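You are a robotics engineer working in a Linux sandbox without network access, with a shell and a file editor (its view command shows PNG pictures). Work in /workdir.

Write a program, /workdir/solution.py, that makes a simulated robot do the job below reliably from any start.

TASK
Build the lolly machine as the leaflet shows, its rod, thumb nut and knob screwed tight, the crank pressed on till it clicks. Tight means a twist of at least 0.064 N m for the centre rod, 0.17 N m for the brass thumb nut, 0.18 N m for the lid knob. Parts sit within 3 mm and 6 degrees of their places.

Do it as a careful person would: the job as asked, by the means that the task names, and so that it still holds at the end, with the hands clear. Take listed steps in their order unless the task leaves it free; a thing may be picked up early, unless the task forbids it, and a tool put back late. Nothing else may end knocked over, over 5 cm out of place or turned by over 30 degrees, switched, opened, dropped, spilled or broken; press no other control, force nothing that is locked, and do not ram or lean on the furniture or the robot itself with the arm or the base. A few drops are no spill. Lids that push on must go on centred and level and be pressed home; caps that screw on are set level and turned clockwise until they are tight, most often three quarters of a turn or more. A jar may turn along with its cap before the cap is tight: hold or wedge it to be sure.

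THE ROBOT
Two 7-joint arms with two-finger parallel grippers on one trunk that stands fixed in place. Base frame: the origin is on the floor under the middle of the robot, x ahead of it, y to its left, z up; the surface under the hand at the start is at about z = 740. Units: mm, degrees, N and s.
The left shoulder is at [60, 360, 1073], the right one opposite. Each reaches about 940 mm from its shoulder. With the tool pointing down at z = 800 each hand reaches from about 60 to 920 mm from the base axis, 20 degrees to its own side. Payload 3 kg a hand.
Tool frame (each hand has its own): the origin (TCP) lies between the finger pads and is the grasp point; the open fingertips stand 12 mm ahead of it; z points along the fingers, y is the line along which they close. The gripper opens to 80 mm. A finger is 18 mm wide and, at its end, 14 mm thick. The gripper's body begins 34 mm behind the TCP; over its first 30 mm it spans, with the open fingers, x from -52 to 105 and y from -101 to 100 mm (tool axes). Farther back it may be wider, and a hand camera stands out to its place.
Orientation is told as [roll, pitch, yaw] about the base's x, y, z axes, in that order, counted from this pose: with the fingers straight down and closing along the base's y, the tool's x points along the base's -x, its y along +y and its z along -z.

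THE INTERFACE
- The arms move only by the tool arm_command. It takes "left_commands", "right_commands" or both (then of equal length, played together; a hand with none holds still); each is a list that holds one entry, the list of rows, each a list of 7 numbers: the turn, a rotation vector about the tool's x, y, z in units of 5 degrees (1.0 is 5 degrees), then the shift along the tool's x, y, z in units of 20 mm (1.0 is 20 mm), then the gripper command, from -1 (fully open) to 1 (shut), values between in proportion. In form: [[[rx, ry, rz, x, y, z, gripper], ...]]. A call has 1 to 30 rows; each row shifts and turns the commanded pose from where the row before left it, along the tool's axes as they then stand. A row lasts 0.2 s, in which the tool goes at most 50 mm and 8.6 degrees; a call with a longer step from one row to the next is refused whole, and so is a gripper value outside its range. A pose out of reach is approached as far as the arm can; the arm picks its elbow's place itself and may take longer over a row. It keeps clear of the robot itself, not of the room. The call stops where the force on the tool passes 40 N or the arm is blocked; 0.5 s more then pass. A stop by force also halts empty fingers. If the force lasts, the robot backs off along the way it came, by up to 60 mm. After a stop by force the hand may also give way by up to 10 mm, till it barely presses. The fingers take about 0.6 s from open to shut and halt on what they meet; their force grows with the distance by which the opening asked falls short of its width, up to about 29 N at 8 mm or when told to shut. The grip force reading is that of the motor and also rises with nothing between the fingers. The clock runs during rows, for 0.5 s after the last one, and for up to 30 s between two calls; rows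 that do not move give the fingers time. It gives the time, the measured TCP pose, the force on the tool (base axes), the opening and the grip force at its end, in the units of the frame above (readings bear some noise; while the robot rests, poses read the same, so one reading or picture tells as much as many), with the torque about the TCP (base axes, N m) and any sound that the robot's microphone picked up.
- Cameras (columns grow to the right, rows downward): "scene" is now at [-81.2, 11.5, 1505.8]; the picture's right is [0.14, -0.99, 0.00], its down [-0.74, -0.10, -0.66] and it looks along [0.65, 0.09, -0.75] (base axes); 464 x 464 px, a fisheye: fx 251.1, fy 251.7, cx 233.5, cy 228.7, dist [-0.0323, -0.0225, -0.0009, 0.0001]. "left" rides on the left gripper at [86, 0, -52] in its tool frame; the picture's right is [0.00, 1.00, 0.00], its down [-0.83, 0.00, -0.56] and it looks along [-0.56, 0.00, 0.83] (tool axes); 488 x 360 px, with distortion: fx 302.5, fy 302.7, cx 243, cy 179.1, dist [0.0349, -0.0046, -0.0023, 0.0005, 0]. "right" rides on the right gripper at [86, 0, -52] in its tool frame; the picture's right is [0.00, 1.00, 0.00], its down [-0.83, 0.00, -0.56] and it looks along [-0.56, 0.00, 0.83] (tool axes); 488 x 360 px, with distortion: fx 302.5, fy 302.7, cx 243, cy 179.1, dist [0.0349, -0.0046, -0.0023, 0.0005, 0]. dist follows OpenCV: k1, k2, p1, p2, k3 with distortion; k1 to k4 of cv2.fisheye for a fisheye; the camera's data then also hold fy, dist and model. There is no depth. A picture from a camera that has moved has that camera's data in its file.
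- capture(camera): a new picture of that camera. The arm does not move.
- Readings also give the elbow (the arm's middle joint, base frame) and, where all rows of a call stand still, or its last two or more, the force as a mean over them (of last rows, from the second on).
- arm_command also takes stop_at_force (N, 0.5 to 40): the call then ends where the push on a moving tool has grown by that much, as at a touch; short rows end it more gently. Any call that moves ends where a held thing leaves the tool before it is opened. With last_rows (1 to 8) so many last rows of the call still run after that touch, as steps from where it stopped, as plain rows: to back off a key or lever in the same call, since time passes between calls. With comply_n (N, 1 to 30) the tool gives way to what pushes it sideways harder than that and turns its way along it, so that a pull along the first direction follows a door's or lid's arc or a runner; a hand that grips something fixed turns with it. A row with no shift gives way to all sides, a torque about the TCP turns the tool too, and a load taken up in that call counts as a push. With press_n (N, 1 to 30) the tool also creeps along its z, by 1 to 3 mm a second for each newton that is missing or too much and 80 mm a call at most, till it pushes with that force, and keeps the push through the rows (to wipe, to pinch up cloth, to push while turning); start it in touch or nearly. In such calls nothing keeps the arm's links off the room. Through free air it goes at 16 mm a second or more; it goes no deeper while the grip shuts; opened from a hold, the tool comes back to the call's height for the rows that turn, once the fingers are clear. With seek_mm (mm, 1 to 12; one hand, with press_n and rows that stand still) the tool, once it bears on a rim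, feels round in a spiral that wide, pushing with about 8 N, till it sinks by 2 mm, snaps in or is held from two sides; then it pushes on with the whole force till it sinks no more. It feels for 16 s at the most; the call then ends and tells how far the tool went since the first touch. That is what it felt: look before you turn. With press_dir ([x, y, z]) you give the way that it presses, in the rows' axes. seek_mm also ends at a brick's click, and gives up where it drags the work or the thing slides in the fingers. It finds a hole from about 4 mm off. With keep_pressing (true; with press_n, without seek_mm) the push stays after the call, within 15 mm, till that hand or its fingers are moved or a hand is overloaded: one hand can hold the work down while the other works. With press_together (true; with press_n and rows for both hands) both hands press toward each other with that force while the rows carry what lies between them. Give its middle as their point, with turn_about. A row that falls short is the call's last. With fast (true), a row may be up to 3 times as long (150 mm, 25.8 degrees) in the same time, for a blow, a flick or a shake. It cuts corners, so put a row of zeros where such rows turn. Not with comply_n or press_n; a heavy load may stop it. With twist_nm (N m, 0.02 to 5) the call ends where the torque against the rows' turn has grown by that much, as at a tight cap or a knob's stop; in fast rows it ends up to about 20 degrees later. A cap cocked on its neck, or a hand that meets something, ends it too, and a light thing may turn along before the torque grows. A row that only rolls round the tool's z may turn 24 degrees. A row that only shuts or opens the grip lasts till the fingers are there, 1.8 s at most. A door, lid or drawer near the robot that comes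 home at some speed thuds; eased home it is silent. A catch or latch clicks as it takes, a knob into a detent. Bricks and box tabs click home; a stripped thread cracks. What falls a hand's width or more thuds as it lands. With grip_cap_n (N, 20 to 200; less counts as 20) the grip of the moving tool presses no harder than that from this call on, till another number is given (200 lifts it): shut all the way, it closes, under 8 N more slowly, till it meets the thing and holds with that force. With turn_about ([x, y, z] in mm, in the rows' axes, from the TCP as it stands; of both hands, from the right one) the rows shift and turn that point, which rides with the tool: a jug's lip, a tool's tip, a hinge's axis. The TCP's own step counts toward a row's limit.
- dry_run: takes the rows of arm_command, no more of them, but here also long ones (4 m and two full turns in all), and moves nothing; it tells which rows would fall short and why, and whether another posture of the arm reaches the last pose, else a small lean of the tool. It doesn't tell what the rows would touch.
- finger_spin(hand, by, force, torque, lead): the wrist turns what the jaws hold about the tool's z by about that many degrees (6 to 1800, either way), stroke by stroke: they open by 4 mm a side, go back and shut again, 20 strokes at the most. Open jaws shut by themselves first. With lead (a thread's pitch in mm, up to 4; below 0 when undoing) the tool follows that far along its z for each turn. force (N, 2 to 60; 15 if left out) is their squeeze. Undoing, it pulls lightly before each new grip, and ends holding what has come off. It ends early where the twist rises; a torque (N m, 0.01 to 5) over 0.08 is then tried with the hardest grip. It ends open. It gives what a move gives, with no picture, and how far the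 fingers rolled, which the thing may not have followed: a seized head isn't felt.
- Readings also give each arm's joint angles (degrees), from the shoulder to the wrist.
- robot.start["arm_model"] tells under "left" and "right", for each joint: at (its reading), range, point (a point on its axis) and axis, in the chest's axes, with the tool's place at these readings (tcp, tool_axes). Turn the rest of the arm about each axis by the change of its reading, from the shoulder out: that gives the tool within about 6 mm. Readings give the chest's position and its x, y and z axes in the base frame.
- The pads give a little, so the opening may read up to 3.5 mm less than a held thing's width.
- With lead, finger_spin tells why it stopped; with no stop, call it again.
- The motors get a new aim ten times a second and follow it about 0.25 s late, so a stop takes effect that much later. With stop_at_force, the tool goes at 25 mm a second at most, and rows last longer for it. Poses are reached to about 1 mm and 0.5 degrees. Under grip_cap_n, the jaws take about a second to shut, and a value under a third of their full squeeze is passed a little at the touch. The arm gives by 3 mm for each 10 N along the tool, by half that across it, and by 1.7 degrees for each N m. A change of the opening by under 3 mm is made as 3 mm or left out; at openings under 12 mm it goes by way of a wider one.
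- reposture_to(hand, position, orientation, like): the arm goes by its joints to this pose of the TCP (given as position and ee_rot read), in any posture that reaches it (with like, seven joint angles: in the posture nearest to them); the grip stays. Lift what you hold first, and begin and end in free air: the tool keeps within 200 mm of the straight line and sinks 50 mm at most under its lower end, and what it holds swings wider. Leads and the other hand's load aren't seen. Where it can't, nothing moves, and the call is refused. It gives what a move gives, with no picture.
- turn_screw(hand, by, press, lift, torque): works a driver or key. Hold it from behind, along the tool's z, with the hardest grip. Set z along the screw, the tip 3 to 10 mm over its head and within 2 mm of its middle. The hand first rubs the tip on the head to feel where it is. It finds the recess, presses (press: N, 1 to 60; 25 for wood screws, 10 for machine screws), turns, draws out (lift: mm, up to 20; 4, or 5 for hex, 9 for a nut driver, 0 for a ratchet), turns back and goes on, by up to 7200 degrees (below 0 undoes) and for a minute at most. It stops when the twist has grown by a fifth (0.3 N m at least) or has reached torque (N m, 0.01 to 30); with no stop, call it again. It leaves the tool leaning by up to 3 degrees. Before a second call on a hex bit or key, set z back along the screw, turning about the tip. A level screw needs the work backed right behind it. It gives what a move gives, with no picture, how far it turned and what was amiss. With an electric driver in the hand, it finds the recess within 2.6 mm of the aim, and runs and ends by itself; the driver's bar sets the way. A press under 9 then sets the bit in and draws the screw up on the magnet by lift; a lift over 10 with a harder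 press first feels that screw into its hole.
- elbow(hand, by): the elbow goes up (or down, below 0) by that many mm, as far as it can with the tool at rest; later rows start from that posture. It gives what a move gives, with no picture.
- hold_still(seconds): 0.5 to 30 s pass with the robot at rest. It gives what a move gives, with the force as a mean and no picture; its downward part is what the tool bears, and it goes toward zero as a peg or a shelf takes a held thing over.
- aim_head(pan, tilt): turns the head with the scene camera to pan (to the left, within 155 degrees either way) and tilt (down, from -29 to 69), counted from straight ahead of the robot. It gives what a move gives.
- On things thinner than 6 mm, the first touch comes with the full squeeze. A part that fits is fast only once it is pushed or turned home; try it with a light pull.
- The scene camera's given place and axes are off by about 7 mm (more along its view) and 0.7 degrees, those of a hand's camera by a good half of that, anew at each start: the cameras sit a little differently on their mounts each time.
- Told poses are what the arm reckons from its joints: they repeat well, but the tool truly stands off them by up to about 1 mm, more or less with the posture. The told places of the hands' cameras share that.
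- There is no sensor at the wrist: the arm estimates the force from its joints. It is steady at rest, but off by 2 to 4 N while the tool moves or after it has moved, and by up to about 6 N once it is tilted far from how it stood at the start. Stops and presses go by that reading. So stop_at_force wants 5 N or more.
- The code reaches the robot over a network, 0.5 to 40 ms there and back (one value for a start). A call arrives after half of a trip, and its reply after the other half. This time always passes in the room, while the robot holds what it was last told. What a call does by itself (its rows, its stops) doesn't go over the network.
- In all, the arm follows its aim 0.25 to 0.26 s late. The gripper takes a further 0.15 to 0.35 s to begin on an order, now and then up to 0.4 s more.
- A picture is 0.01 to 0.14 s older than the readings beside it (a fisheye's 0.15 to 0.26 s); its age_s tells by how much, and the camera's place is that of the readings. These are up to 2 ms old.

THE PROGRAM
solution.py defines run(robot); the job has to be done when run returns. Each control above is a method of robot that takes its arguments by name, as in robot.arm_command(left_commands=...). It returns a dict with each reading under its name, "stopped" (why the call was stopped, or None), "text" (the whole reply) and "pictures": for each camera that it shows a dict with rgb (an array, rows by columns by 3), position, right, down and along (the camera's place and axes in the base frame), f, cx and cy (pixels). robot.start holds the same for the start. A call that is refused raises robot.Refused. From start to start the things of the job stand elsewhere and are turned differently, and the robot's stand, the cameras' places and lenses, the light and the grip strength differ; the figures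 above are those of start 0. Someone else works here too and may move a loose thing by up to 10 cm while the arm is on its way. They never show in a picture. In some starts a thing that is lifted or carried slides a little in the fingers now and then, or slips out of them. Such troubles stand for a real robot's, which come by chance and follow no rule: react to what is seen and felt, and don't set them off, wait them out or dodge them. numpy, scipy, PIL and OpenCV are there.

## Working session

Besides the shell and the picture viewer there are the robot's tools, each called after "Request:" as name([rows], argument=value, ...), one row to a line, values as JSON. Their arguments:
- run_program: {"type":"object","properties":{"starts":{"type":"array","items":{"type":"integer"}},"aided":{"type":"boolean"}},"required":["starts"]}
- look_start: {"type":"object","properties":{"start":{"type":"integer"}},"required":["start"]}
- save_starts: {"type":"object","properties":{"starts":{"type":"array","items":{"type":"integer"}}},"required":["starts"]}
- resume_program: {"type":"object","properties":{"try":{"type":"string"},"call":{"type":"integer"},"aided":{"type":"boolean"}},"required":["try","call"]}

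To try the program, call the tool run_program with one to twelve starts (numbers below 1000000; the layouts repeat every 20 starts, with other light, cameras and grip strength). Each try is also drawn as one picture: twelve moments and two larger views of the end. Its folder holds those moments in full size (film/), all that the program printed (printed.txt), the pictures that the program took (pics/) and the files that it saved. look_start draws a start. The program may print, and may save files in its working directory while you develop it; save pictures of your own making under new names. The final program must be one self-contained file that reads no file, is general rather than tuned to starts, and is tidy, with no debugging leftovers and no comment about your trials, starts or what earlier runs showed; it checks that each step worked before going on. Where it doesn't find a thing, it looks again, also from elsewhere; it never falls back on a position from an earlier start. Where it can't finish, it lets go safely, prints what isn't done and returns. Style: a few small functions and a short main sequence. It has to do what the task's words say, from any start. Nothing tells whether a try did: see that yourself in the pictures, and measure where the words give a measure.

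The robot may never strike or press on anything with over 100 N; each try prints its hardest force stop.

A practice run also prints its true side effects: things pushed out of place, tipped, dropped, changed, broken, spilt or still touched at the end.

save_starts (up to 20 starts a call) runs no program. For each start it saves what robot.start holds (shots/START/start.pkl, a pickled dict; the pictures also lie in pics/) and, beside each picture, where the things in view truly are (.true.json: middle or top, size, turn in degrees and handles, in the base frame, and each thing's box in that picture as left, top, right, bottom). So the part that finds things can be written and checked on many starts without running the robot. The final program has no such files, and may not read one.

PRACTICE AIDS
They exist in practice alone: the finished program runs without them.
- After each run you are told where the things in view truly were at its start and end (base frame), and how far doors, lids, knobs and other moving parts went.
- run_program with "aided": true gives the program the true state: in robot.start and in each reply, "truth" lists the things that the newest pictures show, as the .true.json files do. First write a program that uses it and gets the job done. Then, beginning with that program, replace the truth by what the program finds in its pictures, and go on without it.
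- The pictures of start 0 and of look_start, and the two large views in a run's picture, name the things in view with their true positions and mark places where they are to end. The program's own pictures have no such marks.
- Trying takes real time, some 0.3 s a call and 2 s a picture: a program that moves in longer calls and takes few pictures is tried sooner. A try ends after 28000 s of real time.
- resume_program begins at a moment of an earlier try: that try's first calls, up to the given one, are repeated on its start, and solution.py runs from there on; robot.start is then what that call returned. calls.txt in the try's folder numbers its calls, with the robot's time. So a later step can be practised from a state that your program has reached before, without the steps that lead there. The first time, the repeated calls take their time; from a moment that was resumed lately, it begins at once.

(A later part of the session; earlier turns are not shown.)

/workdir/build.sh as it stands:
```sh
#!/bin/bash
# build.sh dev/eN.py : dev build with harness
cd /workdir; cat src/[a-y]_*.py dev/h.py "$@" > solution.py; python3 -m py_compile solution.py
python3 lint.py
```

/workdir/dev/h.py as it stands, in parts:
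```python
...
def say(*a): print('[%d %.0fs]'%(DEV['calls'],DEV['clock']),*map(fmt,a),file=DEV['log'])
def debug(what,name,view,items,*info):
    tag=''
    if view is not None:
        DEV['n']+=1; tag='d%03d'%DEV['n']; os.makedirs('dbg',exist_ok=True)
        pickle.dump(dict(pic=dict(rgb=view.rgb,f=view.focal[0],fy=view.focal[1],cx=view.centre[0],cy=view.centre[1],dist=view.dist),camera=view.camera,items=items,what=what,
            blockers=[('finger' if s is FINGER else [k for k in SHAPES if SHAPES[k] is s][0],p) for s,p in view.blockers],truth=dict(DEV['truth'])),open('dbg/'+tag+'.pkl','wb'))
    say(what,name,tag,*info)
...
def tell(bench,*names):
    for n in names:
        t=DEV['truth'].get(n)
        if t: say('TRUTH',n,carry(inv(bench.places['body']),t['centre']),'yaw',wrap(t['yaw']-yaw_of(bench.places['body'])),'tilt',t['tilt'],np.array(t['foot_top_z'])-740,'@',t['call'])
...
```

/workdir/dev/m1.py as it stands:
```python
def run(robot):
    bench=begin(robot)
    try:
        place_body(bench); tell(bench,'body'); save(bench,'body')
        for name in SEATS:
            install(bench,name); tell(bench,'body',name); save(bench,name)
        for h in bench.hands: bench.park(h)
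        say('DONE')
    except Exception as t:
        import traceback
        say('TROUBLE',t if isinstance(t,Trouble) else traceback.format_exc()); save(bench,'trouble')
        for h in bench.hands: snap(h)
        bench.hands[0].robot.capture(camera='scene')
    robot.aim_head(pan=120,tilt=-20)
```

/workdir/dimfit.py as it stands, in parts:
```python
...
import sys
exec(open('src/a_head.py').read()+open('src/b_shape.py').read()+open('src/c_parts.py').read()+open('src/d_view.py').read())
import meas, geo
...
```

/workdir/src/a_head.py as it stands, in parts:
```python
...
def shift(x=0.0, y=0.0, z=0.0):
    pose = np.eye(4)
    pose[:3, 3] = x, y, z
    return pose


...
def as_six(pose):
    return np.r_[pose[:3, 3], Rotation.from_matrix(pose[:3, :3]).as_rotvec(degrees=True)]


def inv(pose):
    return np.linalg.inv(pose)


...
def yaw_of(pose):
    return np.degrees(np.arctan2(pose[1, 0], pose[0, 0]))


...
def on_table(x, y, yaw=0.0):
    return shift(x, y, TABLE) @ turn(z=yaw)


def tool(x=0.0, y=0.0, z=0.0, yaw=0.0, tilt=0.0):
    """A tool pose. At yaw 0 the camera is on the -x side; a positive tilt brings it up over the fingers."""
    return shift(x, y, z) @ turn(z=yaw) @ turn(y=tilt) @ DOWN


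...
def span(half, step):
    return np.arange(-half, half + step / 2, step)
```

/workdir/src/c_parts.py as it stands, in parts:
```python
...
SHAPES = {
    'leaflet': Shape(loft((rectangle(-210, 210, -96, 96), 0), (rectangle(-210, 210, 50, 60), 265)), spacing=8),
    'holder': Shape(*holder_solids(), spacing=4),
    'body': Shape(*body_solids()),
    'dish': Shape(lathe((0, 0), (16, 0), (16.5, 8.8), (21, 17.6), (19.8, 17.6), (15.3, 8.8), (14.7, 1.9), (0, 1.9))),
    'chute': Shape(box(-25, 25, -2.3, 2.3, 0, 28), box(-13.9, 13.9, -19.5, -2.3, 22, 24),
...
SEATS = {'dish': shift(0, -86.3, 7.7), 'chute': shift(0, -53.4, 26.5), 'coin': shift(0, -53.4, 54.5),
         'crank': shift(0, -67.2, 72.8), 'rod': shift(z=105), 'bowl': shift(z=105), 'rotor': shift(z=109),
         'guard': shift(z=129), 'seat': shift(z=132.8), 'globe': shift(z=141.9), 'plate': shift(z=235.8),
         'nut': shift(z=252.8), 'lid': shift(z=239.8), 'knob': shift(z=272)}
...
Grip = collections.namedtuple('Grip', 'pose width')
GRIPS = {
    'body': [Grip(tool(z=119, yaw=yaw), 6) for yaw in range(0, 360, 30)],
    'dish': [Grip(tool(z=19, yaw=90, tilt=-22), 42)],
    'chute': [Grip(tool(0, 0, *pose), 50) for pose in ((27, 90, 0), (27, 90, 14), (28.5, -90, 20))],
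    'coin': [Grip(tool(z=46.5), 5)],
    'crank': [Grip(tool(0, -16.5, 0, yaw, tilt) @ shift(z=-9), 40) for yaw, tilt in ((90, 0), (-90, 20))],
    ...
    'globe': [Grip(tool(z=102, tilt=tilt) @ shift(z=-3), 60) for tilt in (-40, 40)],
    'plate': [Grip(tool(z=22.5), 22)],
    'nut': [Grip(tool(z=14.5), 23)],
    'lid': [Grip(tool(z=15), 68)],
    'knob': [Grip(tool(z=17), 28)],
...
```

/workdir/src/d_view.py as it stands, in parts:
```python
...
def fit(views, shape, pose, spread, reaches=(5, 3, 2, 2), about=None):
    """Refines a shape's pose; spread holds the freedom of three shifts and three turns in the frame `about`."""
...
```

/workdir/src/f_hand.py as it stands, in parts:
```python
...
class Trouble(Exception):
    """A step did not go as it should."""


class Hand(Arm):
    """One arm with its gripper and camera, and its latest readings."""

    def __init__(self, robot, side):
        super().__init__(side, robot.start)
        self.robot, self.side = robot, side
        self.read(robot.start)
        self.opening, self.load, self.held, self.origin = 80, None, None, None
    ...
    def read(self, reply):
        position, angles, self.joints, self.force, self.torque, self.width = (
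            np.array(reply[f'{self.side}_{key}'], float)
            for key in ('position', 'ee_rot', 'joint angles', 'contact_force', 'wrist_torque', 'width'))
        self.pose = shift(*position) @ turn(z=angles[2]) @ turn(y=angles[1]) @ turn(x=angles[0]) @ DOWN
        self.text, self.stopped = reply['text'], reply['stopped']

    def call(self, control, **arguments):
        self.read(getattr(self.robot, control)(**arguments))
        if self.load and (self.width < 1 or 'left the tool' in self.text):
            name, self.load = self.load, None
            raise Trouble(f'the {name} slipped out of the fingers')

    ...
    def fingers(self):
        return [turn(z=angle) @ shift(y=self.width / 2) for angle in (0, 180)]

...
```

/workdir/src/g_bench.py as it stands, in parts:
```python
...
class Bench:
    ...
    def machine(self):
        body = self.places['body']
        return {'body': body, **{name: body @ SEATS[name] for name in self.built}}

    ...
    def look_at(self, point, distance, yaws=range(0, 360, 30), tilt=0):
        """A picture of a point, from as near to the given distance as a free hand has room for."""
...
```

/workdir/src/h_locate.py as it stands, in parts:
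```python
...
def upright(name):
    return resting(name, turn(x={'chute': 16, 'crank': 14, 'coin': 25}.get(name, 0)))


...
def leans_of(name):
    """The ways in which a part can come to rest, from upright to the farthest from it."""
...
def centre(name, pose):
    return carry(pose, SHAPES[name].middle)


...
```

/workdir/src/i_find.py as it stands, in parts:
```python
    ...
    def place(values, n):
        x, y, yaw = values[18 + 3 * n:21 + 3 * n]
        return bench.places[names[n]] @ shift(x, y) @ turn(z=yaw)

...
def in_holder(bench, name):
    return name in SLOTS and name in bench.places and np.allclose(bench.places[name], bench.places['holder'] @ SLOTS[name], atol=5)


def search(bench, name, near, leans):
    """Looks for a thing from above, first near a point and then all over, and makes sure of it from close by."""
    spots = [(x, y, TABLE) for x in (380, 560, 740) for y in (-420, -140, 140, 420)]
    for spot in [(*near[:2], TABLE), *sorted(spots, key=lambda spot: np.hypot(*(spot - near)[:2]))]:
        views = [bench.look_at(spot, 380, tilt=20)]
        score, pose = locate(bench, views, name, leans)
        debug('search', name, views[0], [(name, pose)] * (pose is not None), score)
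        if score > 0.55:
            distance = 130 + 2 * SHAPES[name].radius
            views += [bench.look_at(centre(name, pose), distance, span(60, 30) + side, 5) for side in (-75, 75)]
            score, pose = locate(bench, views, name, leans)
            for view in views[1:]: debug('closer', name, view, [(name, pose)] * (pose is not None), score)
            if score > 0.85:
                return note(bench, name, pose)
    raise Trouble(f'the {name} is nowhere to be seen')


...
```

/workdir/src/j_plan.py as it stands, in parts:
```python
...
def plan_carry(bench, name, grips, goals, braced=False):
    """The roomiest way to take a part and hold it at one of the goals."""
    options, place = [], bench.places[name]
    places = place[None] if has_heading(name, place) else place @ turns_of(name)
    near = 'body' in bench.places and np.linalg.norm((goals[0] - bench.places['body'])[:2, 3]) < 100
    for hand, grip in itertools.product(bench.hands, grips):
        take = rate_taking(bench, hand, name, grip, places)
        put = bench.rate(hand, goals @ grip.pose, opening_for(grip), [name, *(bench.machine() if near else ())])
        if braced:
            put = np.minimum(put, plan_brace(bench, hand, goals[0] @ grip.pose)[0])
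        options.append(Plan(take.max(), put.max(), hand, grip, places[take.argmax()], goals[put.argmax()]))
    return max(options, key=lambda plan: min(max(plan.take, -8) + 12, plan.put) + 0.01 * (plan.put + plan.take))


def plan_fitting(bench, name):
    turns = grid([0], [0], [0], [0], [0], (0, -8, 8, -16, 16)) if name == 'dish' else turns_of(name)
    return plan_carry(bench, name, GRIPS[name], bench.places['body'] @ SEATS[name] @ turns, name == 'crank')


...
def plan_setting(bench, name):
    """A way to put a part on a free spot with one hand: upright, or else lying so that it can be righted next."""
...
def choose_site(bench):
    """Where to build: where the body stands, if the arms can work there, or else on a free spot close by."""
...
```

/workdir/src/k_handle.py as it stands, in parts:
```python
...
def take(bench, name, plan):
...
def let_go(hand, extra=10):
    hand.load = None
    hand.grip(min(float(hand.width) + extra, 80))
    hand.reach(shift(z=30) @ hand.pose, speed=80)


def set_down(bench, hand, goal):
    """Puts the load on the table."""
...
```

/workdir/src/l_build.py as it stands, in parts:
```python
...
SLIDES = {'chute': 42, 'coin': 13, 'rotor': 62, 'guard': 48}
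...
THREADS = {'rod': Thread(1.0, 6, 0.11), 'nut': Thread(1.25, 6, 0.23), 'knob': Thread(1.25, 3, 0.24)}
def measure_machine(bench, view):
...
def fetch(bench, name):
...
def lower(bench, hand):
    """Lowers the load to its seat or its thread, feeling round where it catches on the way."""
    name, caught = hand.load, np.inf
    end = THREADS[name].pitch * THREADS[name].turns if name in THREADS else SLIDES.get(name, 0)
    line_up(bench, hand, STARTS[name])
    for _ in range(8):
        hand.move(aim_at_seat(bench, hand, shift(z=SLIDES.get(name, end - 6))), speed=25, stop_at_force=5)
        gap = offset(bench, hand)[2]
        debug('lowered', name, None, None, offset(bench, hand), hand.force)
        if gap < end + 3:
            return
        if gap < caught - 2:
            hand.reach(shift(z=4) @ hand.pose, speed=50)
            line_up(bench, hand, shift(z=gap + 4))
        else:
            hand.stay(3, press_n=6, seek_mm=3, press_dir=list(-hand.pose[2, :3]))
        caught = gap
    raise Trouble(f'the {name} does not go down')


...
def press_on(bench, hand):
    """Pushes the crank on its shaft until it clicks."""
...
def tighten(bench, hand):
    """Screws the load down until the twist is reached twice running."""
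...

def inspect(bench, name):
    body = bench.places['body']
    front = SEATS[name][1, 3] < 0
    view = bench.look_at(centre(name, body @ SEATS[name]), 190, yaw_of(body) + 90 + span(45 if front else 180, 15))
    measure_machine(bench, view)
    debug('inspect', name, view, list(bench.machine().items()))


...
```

```bash
cd /workdir
python3 - <<'E'
def sub(p,a,b,n=1):
    s=open(p).read(); assert s.count(a)>=1,(p,a); open(p,'w').write(s.replace(a,b))
sub('src/c_parts.py',"    'plate': [Grip(tool(z=22.5), 22)],","    'plate': [Grip(tool(z=z, tilt=tilt), 22) for z, tilt in ((22.5, 0), (24.5, -25), (24.5, 25))],")
sub('src/c_parts.py',"    'lid': [Grip(tool(z=15), 68)],","    'lid': [Grip(tool(z=z, tilt=tilt), 68) for z, tilt in ((15, 0), (16.5, -15), (16.5, 15))],")
sub('src/j_plan.py',"min(max(plan.take, -8) + 12, plan.put) + 0.01 * (plan.put + plan.take))","min(max(plan.take, -8) + 12, plan.put) + 0.01 * (plan.put + plan.take))")
sub('src/j_plan.py','''    return plan_carry(bench, name, GRIPS[name], bench.places['body'] @ SEATS[name] @ turns, name == 'crank')
''','''    goals = bench.places['body'] @ SEATS[name] @ turns
    plan = plan_carry(bench, name, GRIPS[name][:1], goals, name == 'crank')
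    if len(GRIPS[name]) > 1 and (plan.take < 12 or plan.put < 25):
        plan = plan_carry(bench, name, GRIPS[name], goals, name == 'crank')
    return plan
''')
sub('src/i_find.py',"distance = 130 + 2 * SHAPES[name].radius","distance = min(130 + 2 * SHAPES[name].radius, 340)")
sub('src/f_hand.py','''    """A step did not go as it should."""
''','''    """A step did not go as it should."""


class Slip(Trouble):
    """A part has left the fingers."""

    def __init__(self, name, where):
        super().__init__(f'the {name} slipped out of the fingers')
        self.name, self.where = name, where
''')
sub('src/f_hand.py',"raise Trouble(f'the {name} slipped out of the fingers')","raise Slip(name, centre(name, self.pose @ self.held))")
s=open('src/l_build.py').read()
s=s[:s.index('def inspect(')]+'''def view_machine(bench, name):
    """A picture of a part's seat, which also brings the machine's place up to date."""
    body, seat = bench.places['body'], SEATS.get(name, shift(y=-1))
    yaws = yaw_of(body) + 90 + span(45 if seat[1, 3] else 180, 15)
    view = bench.look_at(centre(name, body @ seat), 165 + SHAPES[name].radius, yaws)
    measure_machine(bench, view)
    return view


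def seated(bench, name):
    view = view_machine(bench, name)
    view.blockers += [(SHAPES[part], pose) for part, pose in bench.machine().items() if part != name]
    seat = bench.places['body'] @ SEATS[name]
    pose, edges = fit([view], SHAPES[name], seat, (0.1, 0.1, 2, 0.5, 0.5), (4, 3, 2, 2))
    debug('inspect', name, view, [*bench.machine().items(), (name, pose)], as_six(inv(seat) @ pose), edges)
    return edges > 0.36 and abs((pose - seat)[2, 3]) < 2.8


def make_ready(bench, name):
    """Moves a part until it stands upright where a hand has room to take it."""
    for _ in range(4):
        standing = in_holder(bench, name) or bench.places[name][2, :3] @ upright(name)[2, :3] > 0.99
        room = plan_fitting(bench, name).take if standing else -99
        plan = room < 0 and not in_holder(bench, name) and plan_setting(bench, name)
        if room < 0: debug('not ready', name, None, None, standing, room, bench.places[name][2, :3], plan and (plan.hand.side, plan.take, plan.put))
        if not plan and room > -12:
            return
        if not plan:
            break
        take(bench, name, plan)
        set_down(bench, plan.hand, plan.goal)
        search(bench, name, centre(name, plan.goal), leans_of(name))
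    raise Stuck(f'the {name} lies so that no hand can take it')


def install(bench, name):
    make_ready(bench, name)
    hand = fetch(bench, name)
    if name == 'crank':
        press_on(bench, hand)
    else:
        (slot_in if name in ('chute', 'coin') else lower)(bench, hand)
        if name in THREADS:
            tighten(bench, hand)
        let_go(hand, 4.5 if name == 'coin' else 10)
    bench.built.append(name)
    if not seated(bench, name):
        bench.places[bench.built.pop()] = bench.places['body']
        raise Trouble(f'the {name} is not in its place')


def place_body(bench, name):
    site = choose_site(bench)
    if site is not bench.places[name]:
        plan = plan_carry(bench, name, GRIPS[name], site[None])
        take(bench, name, plan)
        set_down(bench, plan.hand, site)
    view_machine(bench, name)


class Stuck(Exception):
    """There is no way to go on."""


def take_stock(bench, name):
    """Frees the hands and finds a part again; tells whether it has ended up in its place."""
    for hand in bench.hands:
        if hand.load:
            set_down(bench, hand, hand.origin)
    if name != 'body' and seated(bench, name):
        del bench.places[name]
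        bench.built.append(name)
        if name in THREADS or name == 'crank': raise Stuck('unfastened')
        return True
    search(bench, name, centre(name, bench.places[name]), leans_of(name) if name != 'body' else [upright(name)])
    return False


def persist(bench, step, name):
    """Carries out a step; after trouble it takes stock and tries again."""
    for attempt in range(6):
        try:
            if not (attempt and take_stock(bench, name)):
                step(bench, name)
            return
        except Trouble as trouble:
            debug('TROUBLE', str(trouble), None, None, getattr(trouble, 'where', ''))
            if isinstance(trouble, Slip):
                bench.places[trouble.name] = on_table(*trouble.where[:2])
    raise Stuck(f'the {name} could not be fitted')

'''
s=s.replace("        if gap < end + 3:\n","        if gap < end + (12 if name in SLIDES else 3):\n")
open('src/l_build.py','w').write(s)
sub('dev/m1.py',"place_body(bench);","persist(bench,place_body,'body');")
sub('dev/m1.py',"install(bench,name);","persist(bench,install,name);")
sub('dev/m1.py',"say('TROUBLE',t if isinstance(t,Trouble)","say('FAILED',t if isinstance(t,(Trouble,Stuck))")
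sub('dev/m1.py',"        bench.hands[0].robot.capture(camera='scene')","        bench.hands[0].robot.capture(camera='scene'); tell(bench,[n for n in SEATS if n not in bench.built][0])")
E
cat > ed.py <<'E'
def sub(p,a,b):
    import glob
    p=glob.glob('/workdir/src/%s_*.py'%p)[0] if len(p)==1 else p
    s=open(p).read(); assert s.count(a)==1,(p,s.count(a),a); open(p,'w').write(s.replace(a,b))
def redef(p,name,new):
    import glob,re
    p=glob.glob('/workdir/src/%s_*.py'%p)[0] if len(p)==1 else p
    s=open(p).read(); m=re.search(r'^( *)(def|class) %s[(:].*?\n(?=\n+( {0,4})\S|\n*\Z)'%name,s,re.S|re.M); assert m,name
    ind=len(m.group(1)); lines=s[m.start():].split('\n'); k=1
    while k<len(lines) and (not lines[k].strip() or len(lines[k])-len(lines[k].lstrip())>ind): k+=1
    while not lines[k-1].strip(): k-=1
    open(p,'w').write(s[:m.start()]+new.strip('\n')+'\n'+'\n'.join(lines[k:]))
E
./build.sh dev/m1.py
```

```text
(no output)
```

Request:
run_program(starts=[100,101,103,104,105,106,107,108], aided=true)

```text
start 100: the program ran to its end; ended at 709 s after 486 calls; force stops 0; side effects: none; picture: runs/034_start100/film.png
truly, at the start (base frame, mm): lolly machine body middle [476.0, 20.0, 798.0], turned -58.0 degrees; catch dish middle [497.0, 468.0, 749.0], turned -68.0 degrees; chute plate middle [622.0, 211.0, 752.0], turned 173.0 degrees; coin mechanism middle [475.0, 291.0, 771.0], turned -92.0 degrees; feed bowl middle [622.0, 395.0, 757.0], turned -34.0 degrees; portion rotor middle [748.0, -17.0, 750.0], turned 176.0 degrees; rotor guard middle [701.0, 242.0, 749.0], turned 65.0 degrees; globe seat middle [387.0, -187.0, 748.0], turned 73.0 degrees; clear globe middle [507.0, -395.0, 790.0], turned 104.0 degrees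; globe top plate middle [617.0, -169.0, 749.0], turned -135.0 degrees; domed lid middle [372.0, -322.0, 756.0], turned 22.0 degrees; crank handle middle [641.0, -6.0, 748.0], turned 41.0 degrees; centre rod middle [480.0, 205.0, 838.0], turned -92.0 degrees; brass thumb nut middle [664.0, -86.0, 747.0], turned 147.0 degrees; lid knob middle [543.0, -134.0, 751.0], turned 8.0 degrees; timber parts holder middle [483.0, 300.0, 757.0], turned -92.0 degrees
truly, at the end (base frame, mm): feed bowl middle [622.0, 395.0, 757.0], turned -34.0 degrees; globe seat middle [387.0, -187.0, 748.0], turned 73.0 degrees; clear globe middle [507.0, -395.0, 790.0], turned 104.0 degrees; globe top plate middle [617.0, -169.0, 749.0], turned -135.0 degrees; domed lid middle [372.0, -322.0, 756.0], turned 22.0 degrees

start 101: the program ran to its end; ended at 318 s after 218 calls; force stops 0; side effects: none; picture: runs/034_start101/film.png
truly, at the start (base frame, mm): lolly machine body middle [601.0, -7.0, 798.0], turned -88.0 degrees; catch dish middle [432.0, 166.0, 749.0], turned -12.0 degrees; chute plate middle [513.0, 469.0, 752.0], turned -124.0 degrees; coin mechanism middle [496.0, 248.0, 771.0], turned -90.0 degrees; feed bowl middle [680.0, 503.0, 757.0], turned -4.0 degrees; portion rotor middle [640.0, 181.0, 750.0], turned -3.0 degrees; rotor guard middle [732.0, 221.0, 749.0], turned -27.0 degrees; globe seat middle [645.0, -444.0, 748.0], turned 151.0 degrees; clear globe middle [492.0, -156.0, 790.0], turned -135.0 degrees; globe top plate middle [820.0, -109.0, 749.0], turned 73.0 degrees; domed lid middle [743.0, 20.0, 756.0], turned -93.0 degrees; centre rod middle [504.0, 163.0, 838.0], turned -90.0 degrees; brass thumb nut middle [620.0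, -285.0, 747.0], turned -82.0 degrees; lid knob middle [667.0, -132.0, 751.0], turned 133.0 degrees; timber parts holder middle [504.0, 258.0, 757.0], turned -90.0 degrees; lolly machine leaflet middle [902.0, 261.0, 873.0], turned -87.0 degrees
truly, at the end (base frame, mm): lolly machine body middle [515.0, 93.0, 798.0], turned -75.0 degrees; catch dish middle [427.0, -15.0, 749.0], turned -32.0 degrees; chute plate middle [461.0, 13.0, 758.0], turned -96.0 degrees; globe seat middle [645.0, -444.0, 748.0], turned 151.0 degrees; clear globe middle [492.0, -156.0, 790.0], turned -135.0 degrees; centre rod middle [505.0, 184.0, 838.0], turned -83.0 degrees; lid knob middle [667.0, -132.0, 751.0], turned 133.0 degrees; timber parts holder middle [494.0, 279.0, 757.0], turned -83.0 degrees

start 103: the program ran to its end; ended at 658 s after 432 calls; force stops 0; side effects: none; picture: runs/034_start103/film.png
truly, at the start (base frame, mm): lolly machine body middle [754.0, -83.0, 798.0], turned 53.0 degrees; catch dish middle [326.0, 78.0, 749.0], turned -36.0 degrees; chute plate middle [490.0, 416.0, 752.0], turned -93.0 degrees; coin mechanism middle [368.0, 252.0, 771.0], turned -88.0 degrees; feed bowl middle [585.0, 419.0, 757.0], turned 179.0 degrees; portion rotor middle [524.0, 301.0, 750.0], turned 138.0 degrees; rotor guard middle [524.0, 149.0, 749.0], turned -86.0 degrees; globe seat middle [599.0, -164.0, 748.0], turned -81.0 degrees; clear globe middle [534.0, -349.0, 790.0], turned -178.0 degrees; globe top plate middle [693.0, -323.0, 749.0], turned -88.0 degrees; domed lid middle [391.0, -96.0, 756.0], turned -2.0 degrees; crank handle middle [589.0, 136.0, 748.0], turned -105.0 degrees; centre rod middle [380.0, 168.0, 838.0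], turned -88.0 degrees; brass thumb nut middle [560.0, 10.0, 747.0], turned 148.0 degrees; lid knob middle [601.0, 74.0, 751.0], turned -29.0 degrees; timber parts holder middle [376.0, 263.0, 757.0], turned -88.0 degrees
truly, at the end (base frame, mm): chute plate middle [490.0, 416.0, 752.0], turned -93.0 degrees; coin mechanism middle [368.0, 252.0, 771.0], turned -88.0 degrees; feed bowl middle [585.0, 419.0, 757.0], turned 179.0 degrees; portion rotor middle [524.0, 301.0, 750.0], turned 138.0 degrees; rotor guard middle [524.0, 149.0, 749.0], turned -86.0 degrees; clear globe middle [534.0, -349.0, 790.0], turned -178.0 degrees; globe top plate middle [693.0, -323.0, 749.0], turned -88.0 degrees; crank handle middle [589.0, 136.0, 748.0], turned -105.0 degrees; centre rod middle [380.0, 168.0, 838.0], turned -88.0 degrees; lid knob middle [601.0, 74.0, 751.0], turned -29.0 degrees; timber parts holder middle [376.0, 263.0, 757.0], turned -88.0 degrees

start 104: the program ran to its end; ended at 766 s after 418 calls; force stops 0; side effects: none; picture: runs/034_start104/film.png
truly, at the start (base frame, mm): lolly machine body middle [701.0, -252.0, 798.0], turned -101.0 degrees; catch dish middle [706.0, -11.0, 749.0], turned 85.0 degrees; chute plate middle [578.0, 168.0, 752.0], turned -159.0 degrees; coin mechanism middle [461.0, 114.0, 771.0], turned -90.0 degrees; feed bowl middle [689.0, 105.0, 757.0], turned 52.0 degrees; portion rotor middle [695.0, -96.0, 750.0], turned -165.0 degrees; rotor guard middle [814.0, 123.0, 749.0], turned 86.0 degrees; globe seat middle [446.0, -280.0, 748.0], turned -50.0 degrees; clear globe middle [584.0, -509.0, 790.0], turned -80.0 degrees; globe top plate middle [498.0, -143.0, 749.0], turned 154.0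 degrees; domed lid middle [818.0, -403.0, 756.0], turned -84.0 degrees; crank handle middle [575.0, -70.0, 748.0], turned 54.0 degrees; centre rod middle [469.0, 29.0, 838.0], turned -90.0 degrees; lid knob middle [591.0, -344.0, 751.0], turned 6.0 degrees; timber parts holder middle [469.0, 124.0, 757.0], turned -90.0 degrees
truly, at the end (base frame, mm): coin mechanism middle [422.0, 128.0, 751.0], turned -73.0 degrees; feed bowl middle [689.0, 105.0, 757.0], turned 52.0 degrees; clear globe middle [584.0, -509.0, 790.0], turned -80.0 degrees; domed lid middle [818.0, -403.0, 756.0], turned -84.0 degrees; centre rod middle [469.0, 29.0, 838.0], turned -90.0 degrees; brass thumb nut middle [483.0, -509.0, 747.0], turned -171.0 degrees; lid knob middle [591.0, -344.0, 751.0], turned 6.0 degrees; timber parts holder middle [469.0, 124.0, 757.0], turned -90.0 degrees

start 105: the program ran to its end; ended at 647 s after 552 calls; force stops 1, the hardest at 40 N; side effects: none; picture: runs/034_start105/film.png
truly, at the start (base frame, mm): lolly machine body middle [599.0, -26.0, 798.0], turned -43.0 degrees; catch dish middle [549.0, -174.0, 749.0], turned -84.0 degrees; chute plate middle [443.0, 9.0, 752.0], turned 88.0 degrees; coin mechanism middle [418.0, 185.0, 771.0], turned -97.0 degrees; feed bowl middle [587.0, 370.0, 757.0], turned 168.0 degrees; portion rotor middle [742.0, 255.0, 750.0], turned -21.0 degrees; rotor guard middle [555.0, 207.0, 749.0], turned -109.0 degrees; globe seat middle [415.0, -95.0, 748.0], turned -53.0 degrees; clear globe middle [554.0, -363.0, 790.0], turned 8.0 degrees; globe top plate middle [465.0, -213.0, 749.0], turned 136.0 degrees; domed lid middle [763.0, -192.0, 756.0], turned -47.0 degrees;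 crank handle middle [639.0, 129.0, 748.0], turned -147.0 degrees; centre rod middle [416.0, 99.0, 838.0], turned -97.0 degrees; brass thumb nut middle [622.0, -207.0, 747.0], turned -12.0 degrees; lid knob middle [676.0, -229.0, 751.0], turned 36.0 degrees; timber parts holder middle [428.0, 194.0, 757.0], turned -97.0 degrees
truly, at the end (base frame, mm): lolly machine body middle [612.0, -31.0, 798.0], turned -41.0 degrees; catch dish middle [573.0, -76.0, 757.0], turned 100.0 degrees; chute plate middle [589.0, -57.0, 780.0], turned -41.0 degrees; coin mechanism middle [589.0, -59.0, 817.0], turned -41.0 degrees; feed bowl middle [587.0, 370.0, 757.0], turned 168.0 degrees; portion rotor middle [742.0, 255.0, 750.0], turned -21.0 degrees; rotor guard middle [555.0, 207.0, 749.0], turned -109.0 degrees; domed lid middle [763.0, -192.0, 756.0], turned -47.0 degrees; crank handle middle [577.0, -72.0, 771.0], turned 137.0 degrees; brass thumb nut middle [622.0, -207.0, 747.0], turned -12.0 degrees; lid knob middle [676.0, -229.0, 751.0], turned 36.0 degrees; timber parts holder middle [428.0, 194.0, 757.0], turned -97.0 degrees

start 106: the program ran to its end; ended at 1200 s after 713 calls; force stops 0; side effects: none; picture: runs/034_start106/film.png
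truly, at the start (base frame, mm): lolly machine body middle [661.0, -79.0, 798.0], turned -99.0 degrees; catch dish middle [389.0, -102.0, 749.0], turned 44.0 degrees; chute plate middle [322.0, -3.0, 752.0], turned 23.0 degrees; coin mechanism middle [357.0, 221.0, 771.0], turned -86.0 degrees; feed bowl middle [483.0, 158.0, 757.0], turned -63.0 degrees; portion rotor middle [603.0, 157.0, 750.0], turned -152.0 degrees; rotor guard middle [472.0, -18.0, 749.0], turned 29.0 degrees; globe seat middle [500.0, -124.0, 748.0], turned -180.0 degrees; clear globe middle [537.0, -422.0, 790.0], turned 121.0 degrees; globe top plate middle [508.0, -235.0, 749.0], turned -171.0 degrees; domed lid middle [613.0, -223.0, 756.0], turned -2.0 degrees; centre rod middle [371.0, 136.0, 838.0], turned -86.0 degrees; lid knob middle [305.0, -293.0, 751.0], turned 174.0 degrees; lolly machine leaflet middle [826.0, 314.0, 873.0], turned -78.0 degrees; timber parts holder middle [365.0, 231.0, 757.0], turned -86.0 degrees
truly, at the end (base frame, mm): lolly machine body middle [632.0, -3.0, 798.0], turned -121.0 degrees; catch dish middle [581.0, 27.0, 757.0], turned -106.0 degrees; chute plate middle [602.0, 15.0, 780.0], turned -121.0 degrees; coin mechanism middle [601.0, 15.0, 817.0], turned -121.0 degrees; feed bowl middle [656.0, -16.0, 861.0], turned 83.0 degrees; portion rotor middle [655.0, -16.0, 859.0], turned -32.0 degrees; rotor guard middle [655.0, -17.0, 877.0], turned 41.0 degrees; globe seat middle [655.0, -16.0, 881.0], turned -149.0 degrees; clear globe middle [654.0, -17.0, 932.0], turned 103.0 degrees; globe top plate middle [655.0, -17.0, 984.0], turned -25.0 degrees; crank handle middle [588.0, 23.0, 811.0], turned -121.0 degrees; centre rod middle [655.0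, -17.0, 937.0], turned 60.0 degrees; brass thumb nut middle [655.0, -17.0, 1000.0], turned 83.0 degrees

start 107: the program ran to its end; ended at 612 s after 504 calls; force stops 0; side effects: none; picture: runs/034_start107/film.png
truly, at the start (base frame, mm): lolly machine body middle [506.0, -50.0, 798.0], turned -102.0 degrees; catch dish middle [302.0, 265.0, 749.0], turned -53.0 degrees; chute plate middle [343.0, 47.0, 752.0], turned 37.0 degrees; coin mechanism middle [399.0, 230.0, 771.0], turned -99.0 degrees; feed bowl middle [321.0, -50.0, 757.0], turned -129.0 degrees; portion rotor middle [550.0, -234.0, 750.0], turned -1.0 degrees; rotor guard middle [503.0, 179.0, 749.0], turned -91.0 degrees; globe seat middle [396.0, -206.0, 748.0], turned 26.0 degrees; clear globe middle [586.0, -435.0, 790.0], turned -48.0 degrees; globe top plate middle [427.0, -308.0, 749.0], turned 153.0 degrees; domed lid middle [278.0, -168.0, 756.0], turned -7.0 degrees; crank handle middle [574.0, 108.0, 748.0], turned 89.0 degrees; centre rod middle [394.0, 145.0, 838.0], turned -99.0 degrees; timber parts holder middle [409.0, 239.0, 757.0], turned -99.0 degrees; lolly machine leaflet middle [845.0, 113.0, 873.0], turned -97.0 degrees
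truly, at the end (base frame, mm): clear globe middle [586.0, -435.0, 790.0], turned -48.0 degrees; lid knob middle [431.0, -384.0, 751.0], turned 80.0 degrees

start 108: the program ran to its end; ended at 330 s after 286 calls; force stops 0; side effects: none; picture: runs/034_start108/film.png
truly, at the start (base frame, mm): lolly machine body middle [519.0, 20.0, 798.0], turned 60.0 degrees; catch dish middle [681.0, 11.0, 749.0], turned 19.0 degrees; chute plate middle [524.0, 426.0, 752.0], turned 125.0 degrees; coin mechanism middle [492.0, 238.0, 771.0], turned -91.0 degrees; feed bowl middle [611.0, 382.0, 757.0], turned -34.0 degrees; portion rotor middle [706.0, 338.0, 750.0], turned -85.0 degrees; rotor guard middle [699.0, 176.0, 749.0], turned 142.0 degrees; globe seat middle [815.0, -227.0, 748.0], turned -173.0 degrees; clear globe middle [604.0, -370.0, 790.0], turned 108.0 degrees; globe top plate middle [615.0, -158.0, 749.0], turned 131.0 degrees; domed lid middle [788.0, -121.0, 756.0], turned 48.0 degrees; crank handle middle [729.0, 96.0, 748.0], turned -49.0 degrees; centre rod middle [498.0, 153.0, 838.0], turned -91.0 degrees; brass thumb nut middle [602.0, 147.0, 747.0], turned -65.0 degrees; timber parts holder middle [501.0, 248.0, 757.0], turned -91.0 degrees
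truly, at the end (base frame, mm): lolly machine body middle [543.0, -18.0, 798.0], turned -38.0 degrees; catch dish middle [507.0, -65.0, 757.0], turned -80.0 degrees; chute plate middle [522.0, -45.0, 780.0], turned -38.0 degrees; coin mechanism middle [521.0, -46.0, 817.0], turned -38.0 degrees; feed bowl middle [611.0, 382.0, 757.0], turned -34.0 degrees; portion rotor middle [706.0, 338.0, 750.0], turned -85.0 degrees; rotor guard middle [699.0, 176.0, 749.0], turned 142.0 degrees; globe top plate middle [615.0, -158.0, 749.0], turned 131.0 degrees; domed lid middle [788.0, -121.0, 756.0], turned 48.0 degrees; crank handle middle [510.0, -60.0, 810.0], turned -38.0 degrees; brass thumb nut middle [602.0, 147.0, 747.0], turned -65.0 degrees; lid knob middle [491.0, -145.0, 751.0], turned -61.0 degrees; timber parts holder middle [500.0, 248.0, 757.0], turned -91.0 degrees
```

```bash
cd /workdir; cat > ev <<'E'
#!/bin/bash
# events of all starts of a run
for d in /workdir/runs/$1*; do echo "== $(basename $d)"; grep -E "TROUBLE|FAILED|DONE|not ready|heard: (thud|crack)|out of reach|Error|passe|blocked${2:+|$2}" $d/log.txt | cut -c1-${3:-170}; tail -1 $d/log.txt | grep TRUTH | cut -c1-150; done
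E
chmod +x ev; ./ev 034
```

```text
== 034_start100
[63 115s] TROUBLE the body is not where it was  
[152 290s] TROUBLE the dish is not in its place  
[215 368s] TROUBLE the dish is nowhere to be seen  
[279 449s] TROUBLE the dish is nowhere to be seen  
[343 529s] TROUBLE the dish is nowhere to be seen  
[407 611s] TROUBLE the dish is nowhere to be seen  
[479 704s] TROUBLE the dish is nowhere to be seen  
[479 704s] FAILED the dish could not be fitted
[485 707s] TRUTH dish [ -1.84 -86.56  21.  ] yaw 97.44 tilt 15 [ 6. 35.] @ 485
== 034_start101
[65 118s] TROUBLE the body is not where it was  
[147 243s] TROUBLE the dish is not in its place  
[195 293s] TROUBLE the chute is not in its place  
[211 307s] not ready chute  True -21.74 [0.   0.28 0.96] None
[211 307s] FAILED the chute lies so that no hand can take it
[217 315s] TRUTH chute [ 20.57 -92.87  18.  ] yaw -43.19 tilt 90 [-9. 45.] @ 217
== 034_start103
[125 254s] TROUBLE the dish is not in its place  
[177 326s] TROUBLE the right hand finds no clear way  
[225 387s] TROUBLE the right hand finds no clear way  
[299 481s] TROUBLE the dish is nowhere to be seen  
[351 556s] TROUBLE the right hand finds no clear way  
[425 653s] TROUBLE the dish is nowhere to be seen  
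[425 653s] FAILED the dish could not be fitted
[431 656s] TRUTH dish [ -3.12 -88.62  17.  ] yaw -88.24 tilt 0 [ 8. 26.] @ 431
== 034_start104
[135 301s] TROUBLE the dish does not go down  
[201 495s] TROUBLE the dish does not go down  
[388 703s] TROUBLE the coin does not enter its slot  
[411 734s] not ready coin  False -99 [-0.52  0.83 -0.19] None
[411 734s] FAILED the coin lies so that no hand can take it
[417 764s] TRUTH coin [-280.64 -312.38   11.  ] yaw 36.25 tilt 148 [-16.  38.] @ 417
== 034_start105
[54 78s] TROUBLE the body is not where it was  
[278 341s] TROUBLE the crank is not in its place  
[351 419s] TROUBLE the crank is not in its place  
[375 448s]    > arm_command stops so far: 1, the hardest at 40 N | stopped in row 3 (right hand): the force on the tool passed its limit at 40 N (the readings are from af
[375 448s] TROUBLE something is in the way of the crank  
[445 523s] TROUBLE the crank is not in its place  
[461 538s] not ready crank  False -99 [0. 1. 0.] ('left', np.float64(14.558492441161889), np.float64(22.369520068582034))
[470 554s] TROUBLE the crank is not where it was  
[537 631s]    > arm_command heard: thud | stops so far: 1, the hardest at 40 N
[545 642s] TROUBLE the crank is not in its place  
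[545 642s] FAILED the crank could not be fitted
[551 644s] TRUTH crank [  0.38 -79.52  31.  ] yaw 178.14 tilt 90 [23. 39.] @ 551
== 034_start106
[220 283s] not ready crank  True -25.25 [0.   0.24 0.97] ('right', np.float64(19.80797310916971), np.float64(27.269526770650337))
[702 1191s] TROUBLE the nut does not get tight  
[706 1195s] FAILED Traceback (most recent call last):
KeyError: 'nut'
[712 1198s] TRUTH nut [-20.66  -3.54 260.  ] yaw -143.38 tilt 0 [253. 267.] @ 712
== 034_start107
[179 213s] TROUBLE the coin slipped out of the fingers  [398.46 230.21 814.67]
[241 288s] TROUBLE the coin is nowhere to be seen  
[305 367s] TROUBLE the coin is nowhere to be seen  
[369 447s] TROUBLE the coin is nowhere to be seen  
[433 527s] TROUBLE the coin is nowhere to be seen  
[497 607s] TROUBLE the coin is nowhere to be seen  
[497 607s] FAILED the coin could not be fitted
[503 609s] TRUTH coin [-269.13  181.36   31.  ] yaw -69.79 tilt 93 [ 7. 54.] @ 503
== 034_start108
[275 323s] TROUBLE the crank is not in its place  
[279 325s] FAILED unfastened
[285 328s] TRUTH rod [-142.03   80.38   98.  ] yaw -52.78 tilt 0 [  6. 190.] @ 285
```

```bash
cd /workdir && cat > lr <<'E'
#!/bin/bash
# lr run from to [width]: log lines of a call range
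awk -v a=$2 -v b=$3 '{n=substr($1,2)+0; if ($1 ~ /^\[[0-9]+$/) c=n; if (c>=a && c<=b) print}' $(ls -d /workdir/runs/$1* | tail -1)/log.txt | grep -v -e SAVED -e ' found ' | cut -c1-${4:-150}
E
chmod +x lr; ./lr 034_start100 59 156; ./lr 034_start101 60 200
```

```text
[59 79s] site   [499.11  32.65] -58.27 [530.  60.] -45.0 89.0
[63 115s]    refit   0.05 0.07 [ 4.72 -7.48  0.    0.    0.    7.72]
[63 115s] measure body d004 [0.7  0.42 0.   0.   0.   0.4 ] 0.05 0.06 []
[63 115s] TROUBLE the body is not where it was  
[67 119s] search body d005 1.45
[75 130s] closer body d006 1.51
[75 130s] closer body d007 1.51
[75 130s] site   [538.54 -29.01] -57.11 [590.  75.] -60.0 44.16
[79 163s]    refit   0.63 0.63 [-0.  0. -0.  0.  0.  0.]
[79 163s] measure body d008 [-0.59 -0.05 -0.01  0.    0.   -0.13] 0.63 0.63 []
[82 166s]    refit   0.65 0.65 [-0.  0.  0.  0.  0. -0.]
[82 166s] measure body d009 [ 0.02 -0.01 -0.03  0.    0.    0.03] 0.65 0.65 []
[88 172s] gripped body  5.4 6 [-0.6 -0.4  1.1]
[93 177s]    refit   0.2 0.4 [ 2.42  0.47  0.05  0.51 -8.15  0.65]
[93 177s] load body d010 [ 1.97  0.49 -0.01  0.72 -8.48 -0.33] 0.4 5.4
[94 179s]    > arm_command stopped in row 8 (right hand): TOUCH
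[94 179s] set down body  [ 1.15  1.01  7.5   0.3  -0.06 -0.04] [  0.5   1.2 -11.7]
[100 186s] machine  d011 [ 0.64 -0.45  1.41] 0.22 523 [0.22]
[100 186s] TRUTH body [  7.25 -23.1   58.  ] yaw 13.59 tilt 0 [  0. 117.] @ 100
[101 187s] plan dish  left 32.91 15.13 0
[107 198s]    refit   0.57 0.57 [-0.    0.01  0.    0.    0.    0.  ]
[107 198s] measure dish d012 [ 0.24 -3.4  -0.01  0.    0.    0.  ] 0.57 0.56 []
[110 201s]    refit   0.49 0.49 [0. 0. 0. 0. 0. 0.]
[110 201s] measure dish d013 [-0.03 -0.09 -0.04  0.    0.    0.  ] 0.49 0.42 []
[116 207s] gripped dish  40.0 42 [ 1.6 -1.  -0.3]
[121 216s]    refit   0.56 0.67 [ 1.56  0.39 -0.99  0.09  0.3  -0.02]
[121 216s] load dish d014 [ 1.14 -0.01 -0.99 -0.29  0.02  0.11] 0.67 40.0
[121 216s] machine  d015 [ 1.65  2.39 -1.49] 0.09 256 [0.09]
[127 220s]    refit   0.66 0.66 [-0.  0.  0. -0. -0. -0.]
[127 220s] load dish d016 [ 0.01 -0.02  0.01 -0.03  0.04  0.04] 0.66 40.0
[127 220s] machine  d017 [0.03 1.57 0.37] 0.11 452 [0.11]
[132 224s]    > arm_command stopped in row 5 (left hand): TOUCH
[132 224s] lowered dish  [ 0.12 -0.14  6.38] [ 1.5 -0.7 -0.6]
[135 226s]    refit   0.62 0.56 [-1.56  0.37  0.98  0.24 -0.41 -0.08]
[135 226s] load dish d018 [-0.18 -0.02  0.    0.   -0.06 -0.03] 0.62 40.0
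[135 226s] machine  d019 [0.03 0.25 0.96] 0.12 372 [0.12]
[140 230s]    > arm_command stopped in row 3 (left hand): TOUCH
[140 230s] lowered dish  [ 0.51 -0.13  6.15] [ 1.2 -0.8 -0.7]
[141 247s]    > arm_command the left tool went since the first touch: [0.4, 2.7, -0.5]
[142 248s]    > arm_command stopped in row 2 (left hand): TOUCH
[142 248s] lowered dish  [-1.85  1.76  5.46] [-0.6 -3.2 -1.4]
[143 265s]    > arm_command the left tool went since the first touch: [1.4, 1.2, -0.5]
[144 266s]    > arm_command stopped in row 2 (left hand): TOUCH
[144 266s] lowered dish  [-2.77  4.57  3.55] [-0.3 -0.8  2.2]
[145 283s]    > arm_command the left tool went since the first touch: [-1.3, -1.2, -2.2]
[146 284s]    > arm_command stopped in row 2 (left hand): TOUCH
[146 284s] lowered dish  [-2.88  2.54  1.15] [ 0.6 -2.5 -0.3]
[152 290s] machine  d020 [0.06 0.84 0.75] 0.17 553 [0.15 0.2 ]
[152 290s] inspect dish d021 [ 0.02 -0.   -1.01 -0.09  0.11  0.  ] 0.19
[152 290s] TROUBLE the dish is not in its place  
[156 293s] machine  d022 [ 0.37  1.09 -0.28] 0.17 381 [0.17]
[156 293s] inspect dish d023 [-0.01  0.    0.84  0.04 -0.04 -0.  ] 0.26
[65 118s]    refit   0.07 0.08 [ 7.78 -6.48 -0.    0.    0.   -8.2 ]
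[65 118s] measure body d004 [-0.62  0.33 -0.    0.    0.   -1.08] 0.07 0.07 []
[65 118s] TROUBLE the body is not where it was  
[69 122s] search body d005 1.37
[77 133s] closer body d006 1.26
[77 133s] closer body d007 1.26
[77 133s] site   [558.34  49.65] -88.84 [530.  75.] -60.0 25.0
[83 171s]    refit   0.59 0.6 [-0.  0. -0.  0.  0. -0.]
[83 171s] measure body d008 [-1.46  0.42  0.03  0.    0.   -0.15] 0.59 0.6 []
[86 174s]    refit   0.6 0.6 [ 0.  0. -0.  0.  0. -0.]
[86 174s] measure body d009 [-0.01 -0.07  0.05  0.    0.    0.06] 0.6 0.59 []
[92 180s] gripped body  5.2 6 [-0.6 -2.   0.9]
[97 185s]    refit   0.15 0.15 [ -4.35   0.06  10.77  -0.51 -18.52  -0.42]
[97 185s] load body d010 [ 0.68  0.26  0.   -0.17  0.36  1.77] 0.15 6.3
[98 186s]    > arm_command stopped in row 4 (right hand): TOUCH
[98 186s] set down body  [ 1.45 -0.4  20.21 -0.35 -0.52 -0.37] [ 0.7 -2.3 -6.3]
[104 194s] machine  d011 [ 0.58  1.82 -1.86] 0.13 523 [0.13]
[104 194s] TRUTH body [-10.72 -14.53  74.  ] yaw -3.14 tilt 19 [  0. 148.] @ 104
[105 196s] plan dish  right 23.61 22.41 0
[109 201s]    refit   0.6 0.61 [-0.01  0.    0.    0.    0.    0.  ]
[109 201s] measure dish d012 [-0.41 -1.76  0.    0.    0.    0.  ] 0.6 0.62 []
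[112 204s]    refit   0.6 0.6 [0. 0. 0. 0. 0. 0.]
[112 204s] measure dish d013 [-0.01 -0.02 -0.03  0.    0.    0.  ] 0.6 0.56 ['dish']
[118 210s] gripped dish  40.6 42 [ 1.7 -0.1 -0.5]
[123 216s]    refit   0.68 0.57 [-1.34  0.31  0.99  0.23 -0.44 -0.12]
[123 216s] load dish d014 [ 0.62 -0.08  0.   -0.15  0.39  0.09] 0.68 40.6
[123 216s] machine  d015 [-0.82 -0.29  1.32] 0.1 264 [0.1]
[129 220s]    refit   0.64 0.64 [-0. -0. -0.  0.  0.  0.]
[129 220s] load dish d016 [0.02 0.04 0.   0.01 0.   0.05] 0.64 40.6
[129 220s] machine  d017 [-0.38  0.6  -0.1 ] 0.08 212 [0.08]
[134 224s]    > arm_command stopped in row 5 (right hand): TOUCH
[134 224s] lowered dish  [0.91 0.16 9.05] [ 0.6 -2.7  1.9]
[137 226s]    refit   0.64 0.64 [-0.  0.  0. -0.  0. -0.]
[137 226s] load dish d018 [ 0.02 -0.03  0.    0.    0.15  0.03] 0.64 40.6
[137 226s] machine  d019 [ 0.48  0.17 -0.46] 0.09 333 [0.09]
[139 228s]    > arm_command stopped in row 4 (right hand): TOUCH
[139 228s] lowered dish  [-1.09 -0.45  8.34] [-0.7 -1.8  2.4]
[140 236s]    > arm_command the right tool went since the first touch: [-2.6, 1.7, -7.6] | stopped in row 3 (right hand): it sank and bears again, or 
[141 237s]    > arm_command stopped in row 2 (right hand): TOUCH
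[141 237s] lowered dish  [-3.13 -0.67 -0.06] [ 1.   0.  -0.6]
[147 243s] machine  d020 [-2.1  -2.88  1.3 ] 0.21 561 [0.14 0.33]
[147 243s] inspect dish d021 [-0.01 -0.01 -0.28  0.1  -0.01 -0.  ] 0.34
[147 243s] TROUBLE the dish is not in its place  
[151 246s] machine  d022 [-2.79 -0.71  1.49] 0.16 406 [0.16]
[151 246s] inspect dish d023 [ 0.   -0.01 -0.84  0.13 -0.04  0.  ] 0.41
[151 246s] TRUTH body [-18.09  -2.22  58.  ] yaw -16.7 tilt 0 [  0. 117.] @ 151
[151 246s] TRUTH dish [  1.43 -84.8   15.  ] yaw 80.3 tilt 25 [-5. 35.] @ 151
[152 247s] plan chute  left 16.63 34.7 0
[158 257s]    refit   0.55 0.54 [ 0.07  0.09  0.   -0.   -0.    0.31]
[158 257s] measure chute d024 [-0.87 -0.88  0.25 -0.    0.06  0.21] 0.55 0.57 []
[161 260s]    refit   0.59 0.59 [-0.  0.  0. -0. -0. -0.]
[161 260s] measure chute d025 [ 0.23  0.23 -0.07 -0.   -0.09 -0.33] 0.59 0.56 []
[167 266s] gripped chute  49.7 50 [-1.2  0.7  2.3]
[172 273s]    refit   0.63 0.51 [-0.96  0.24  1.03  0.37  0.11 -0.14]
[172 273s] load chute d026 [ 0.29  0.02 -0.    0.24 -1.72  0.18] 0.63 49.7
[172 273s] machine  d027 [-2.9   1.5   2.05] 0.19 533 [0.14 0.28]
[175 275s]    refit   0.66 0.51 [-1.02  0.12  1.01 -0.04  0.15 -0.13]
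[175 275s] load chute d028 [-0.02  0.05 -0.    0.13  0.18  0.07] 0.66 49.7
[175 275s] machine  d029 [-2.42 -0.65  2.24] 0.19 487 [0.13 0.29]
[189 288s] slotted chute  [ 0.12 -0.05 42.21] [ 0.   0.3 -0.8]
[195 293s] machine  d030 [-1.52 -0.29  0.57] 0.15 764 [0.15 0.15 0.15]
[195 293s] inspect chute d031 [-0.    0.    0.55 -0.01 -0.04 -0.  ] 0.16
[195 293s] TROUBLE the chute is not in its place  
[199 296s] machine  d032 [-0.98 -0.01  0.63] 0.15 611 [0.15 0.13]
[199 296s] inspect chute d033 [-0.01  0.    0.97 -0.04 -0.08  0.  ] 0.18
```

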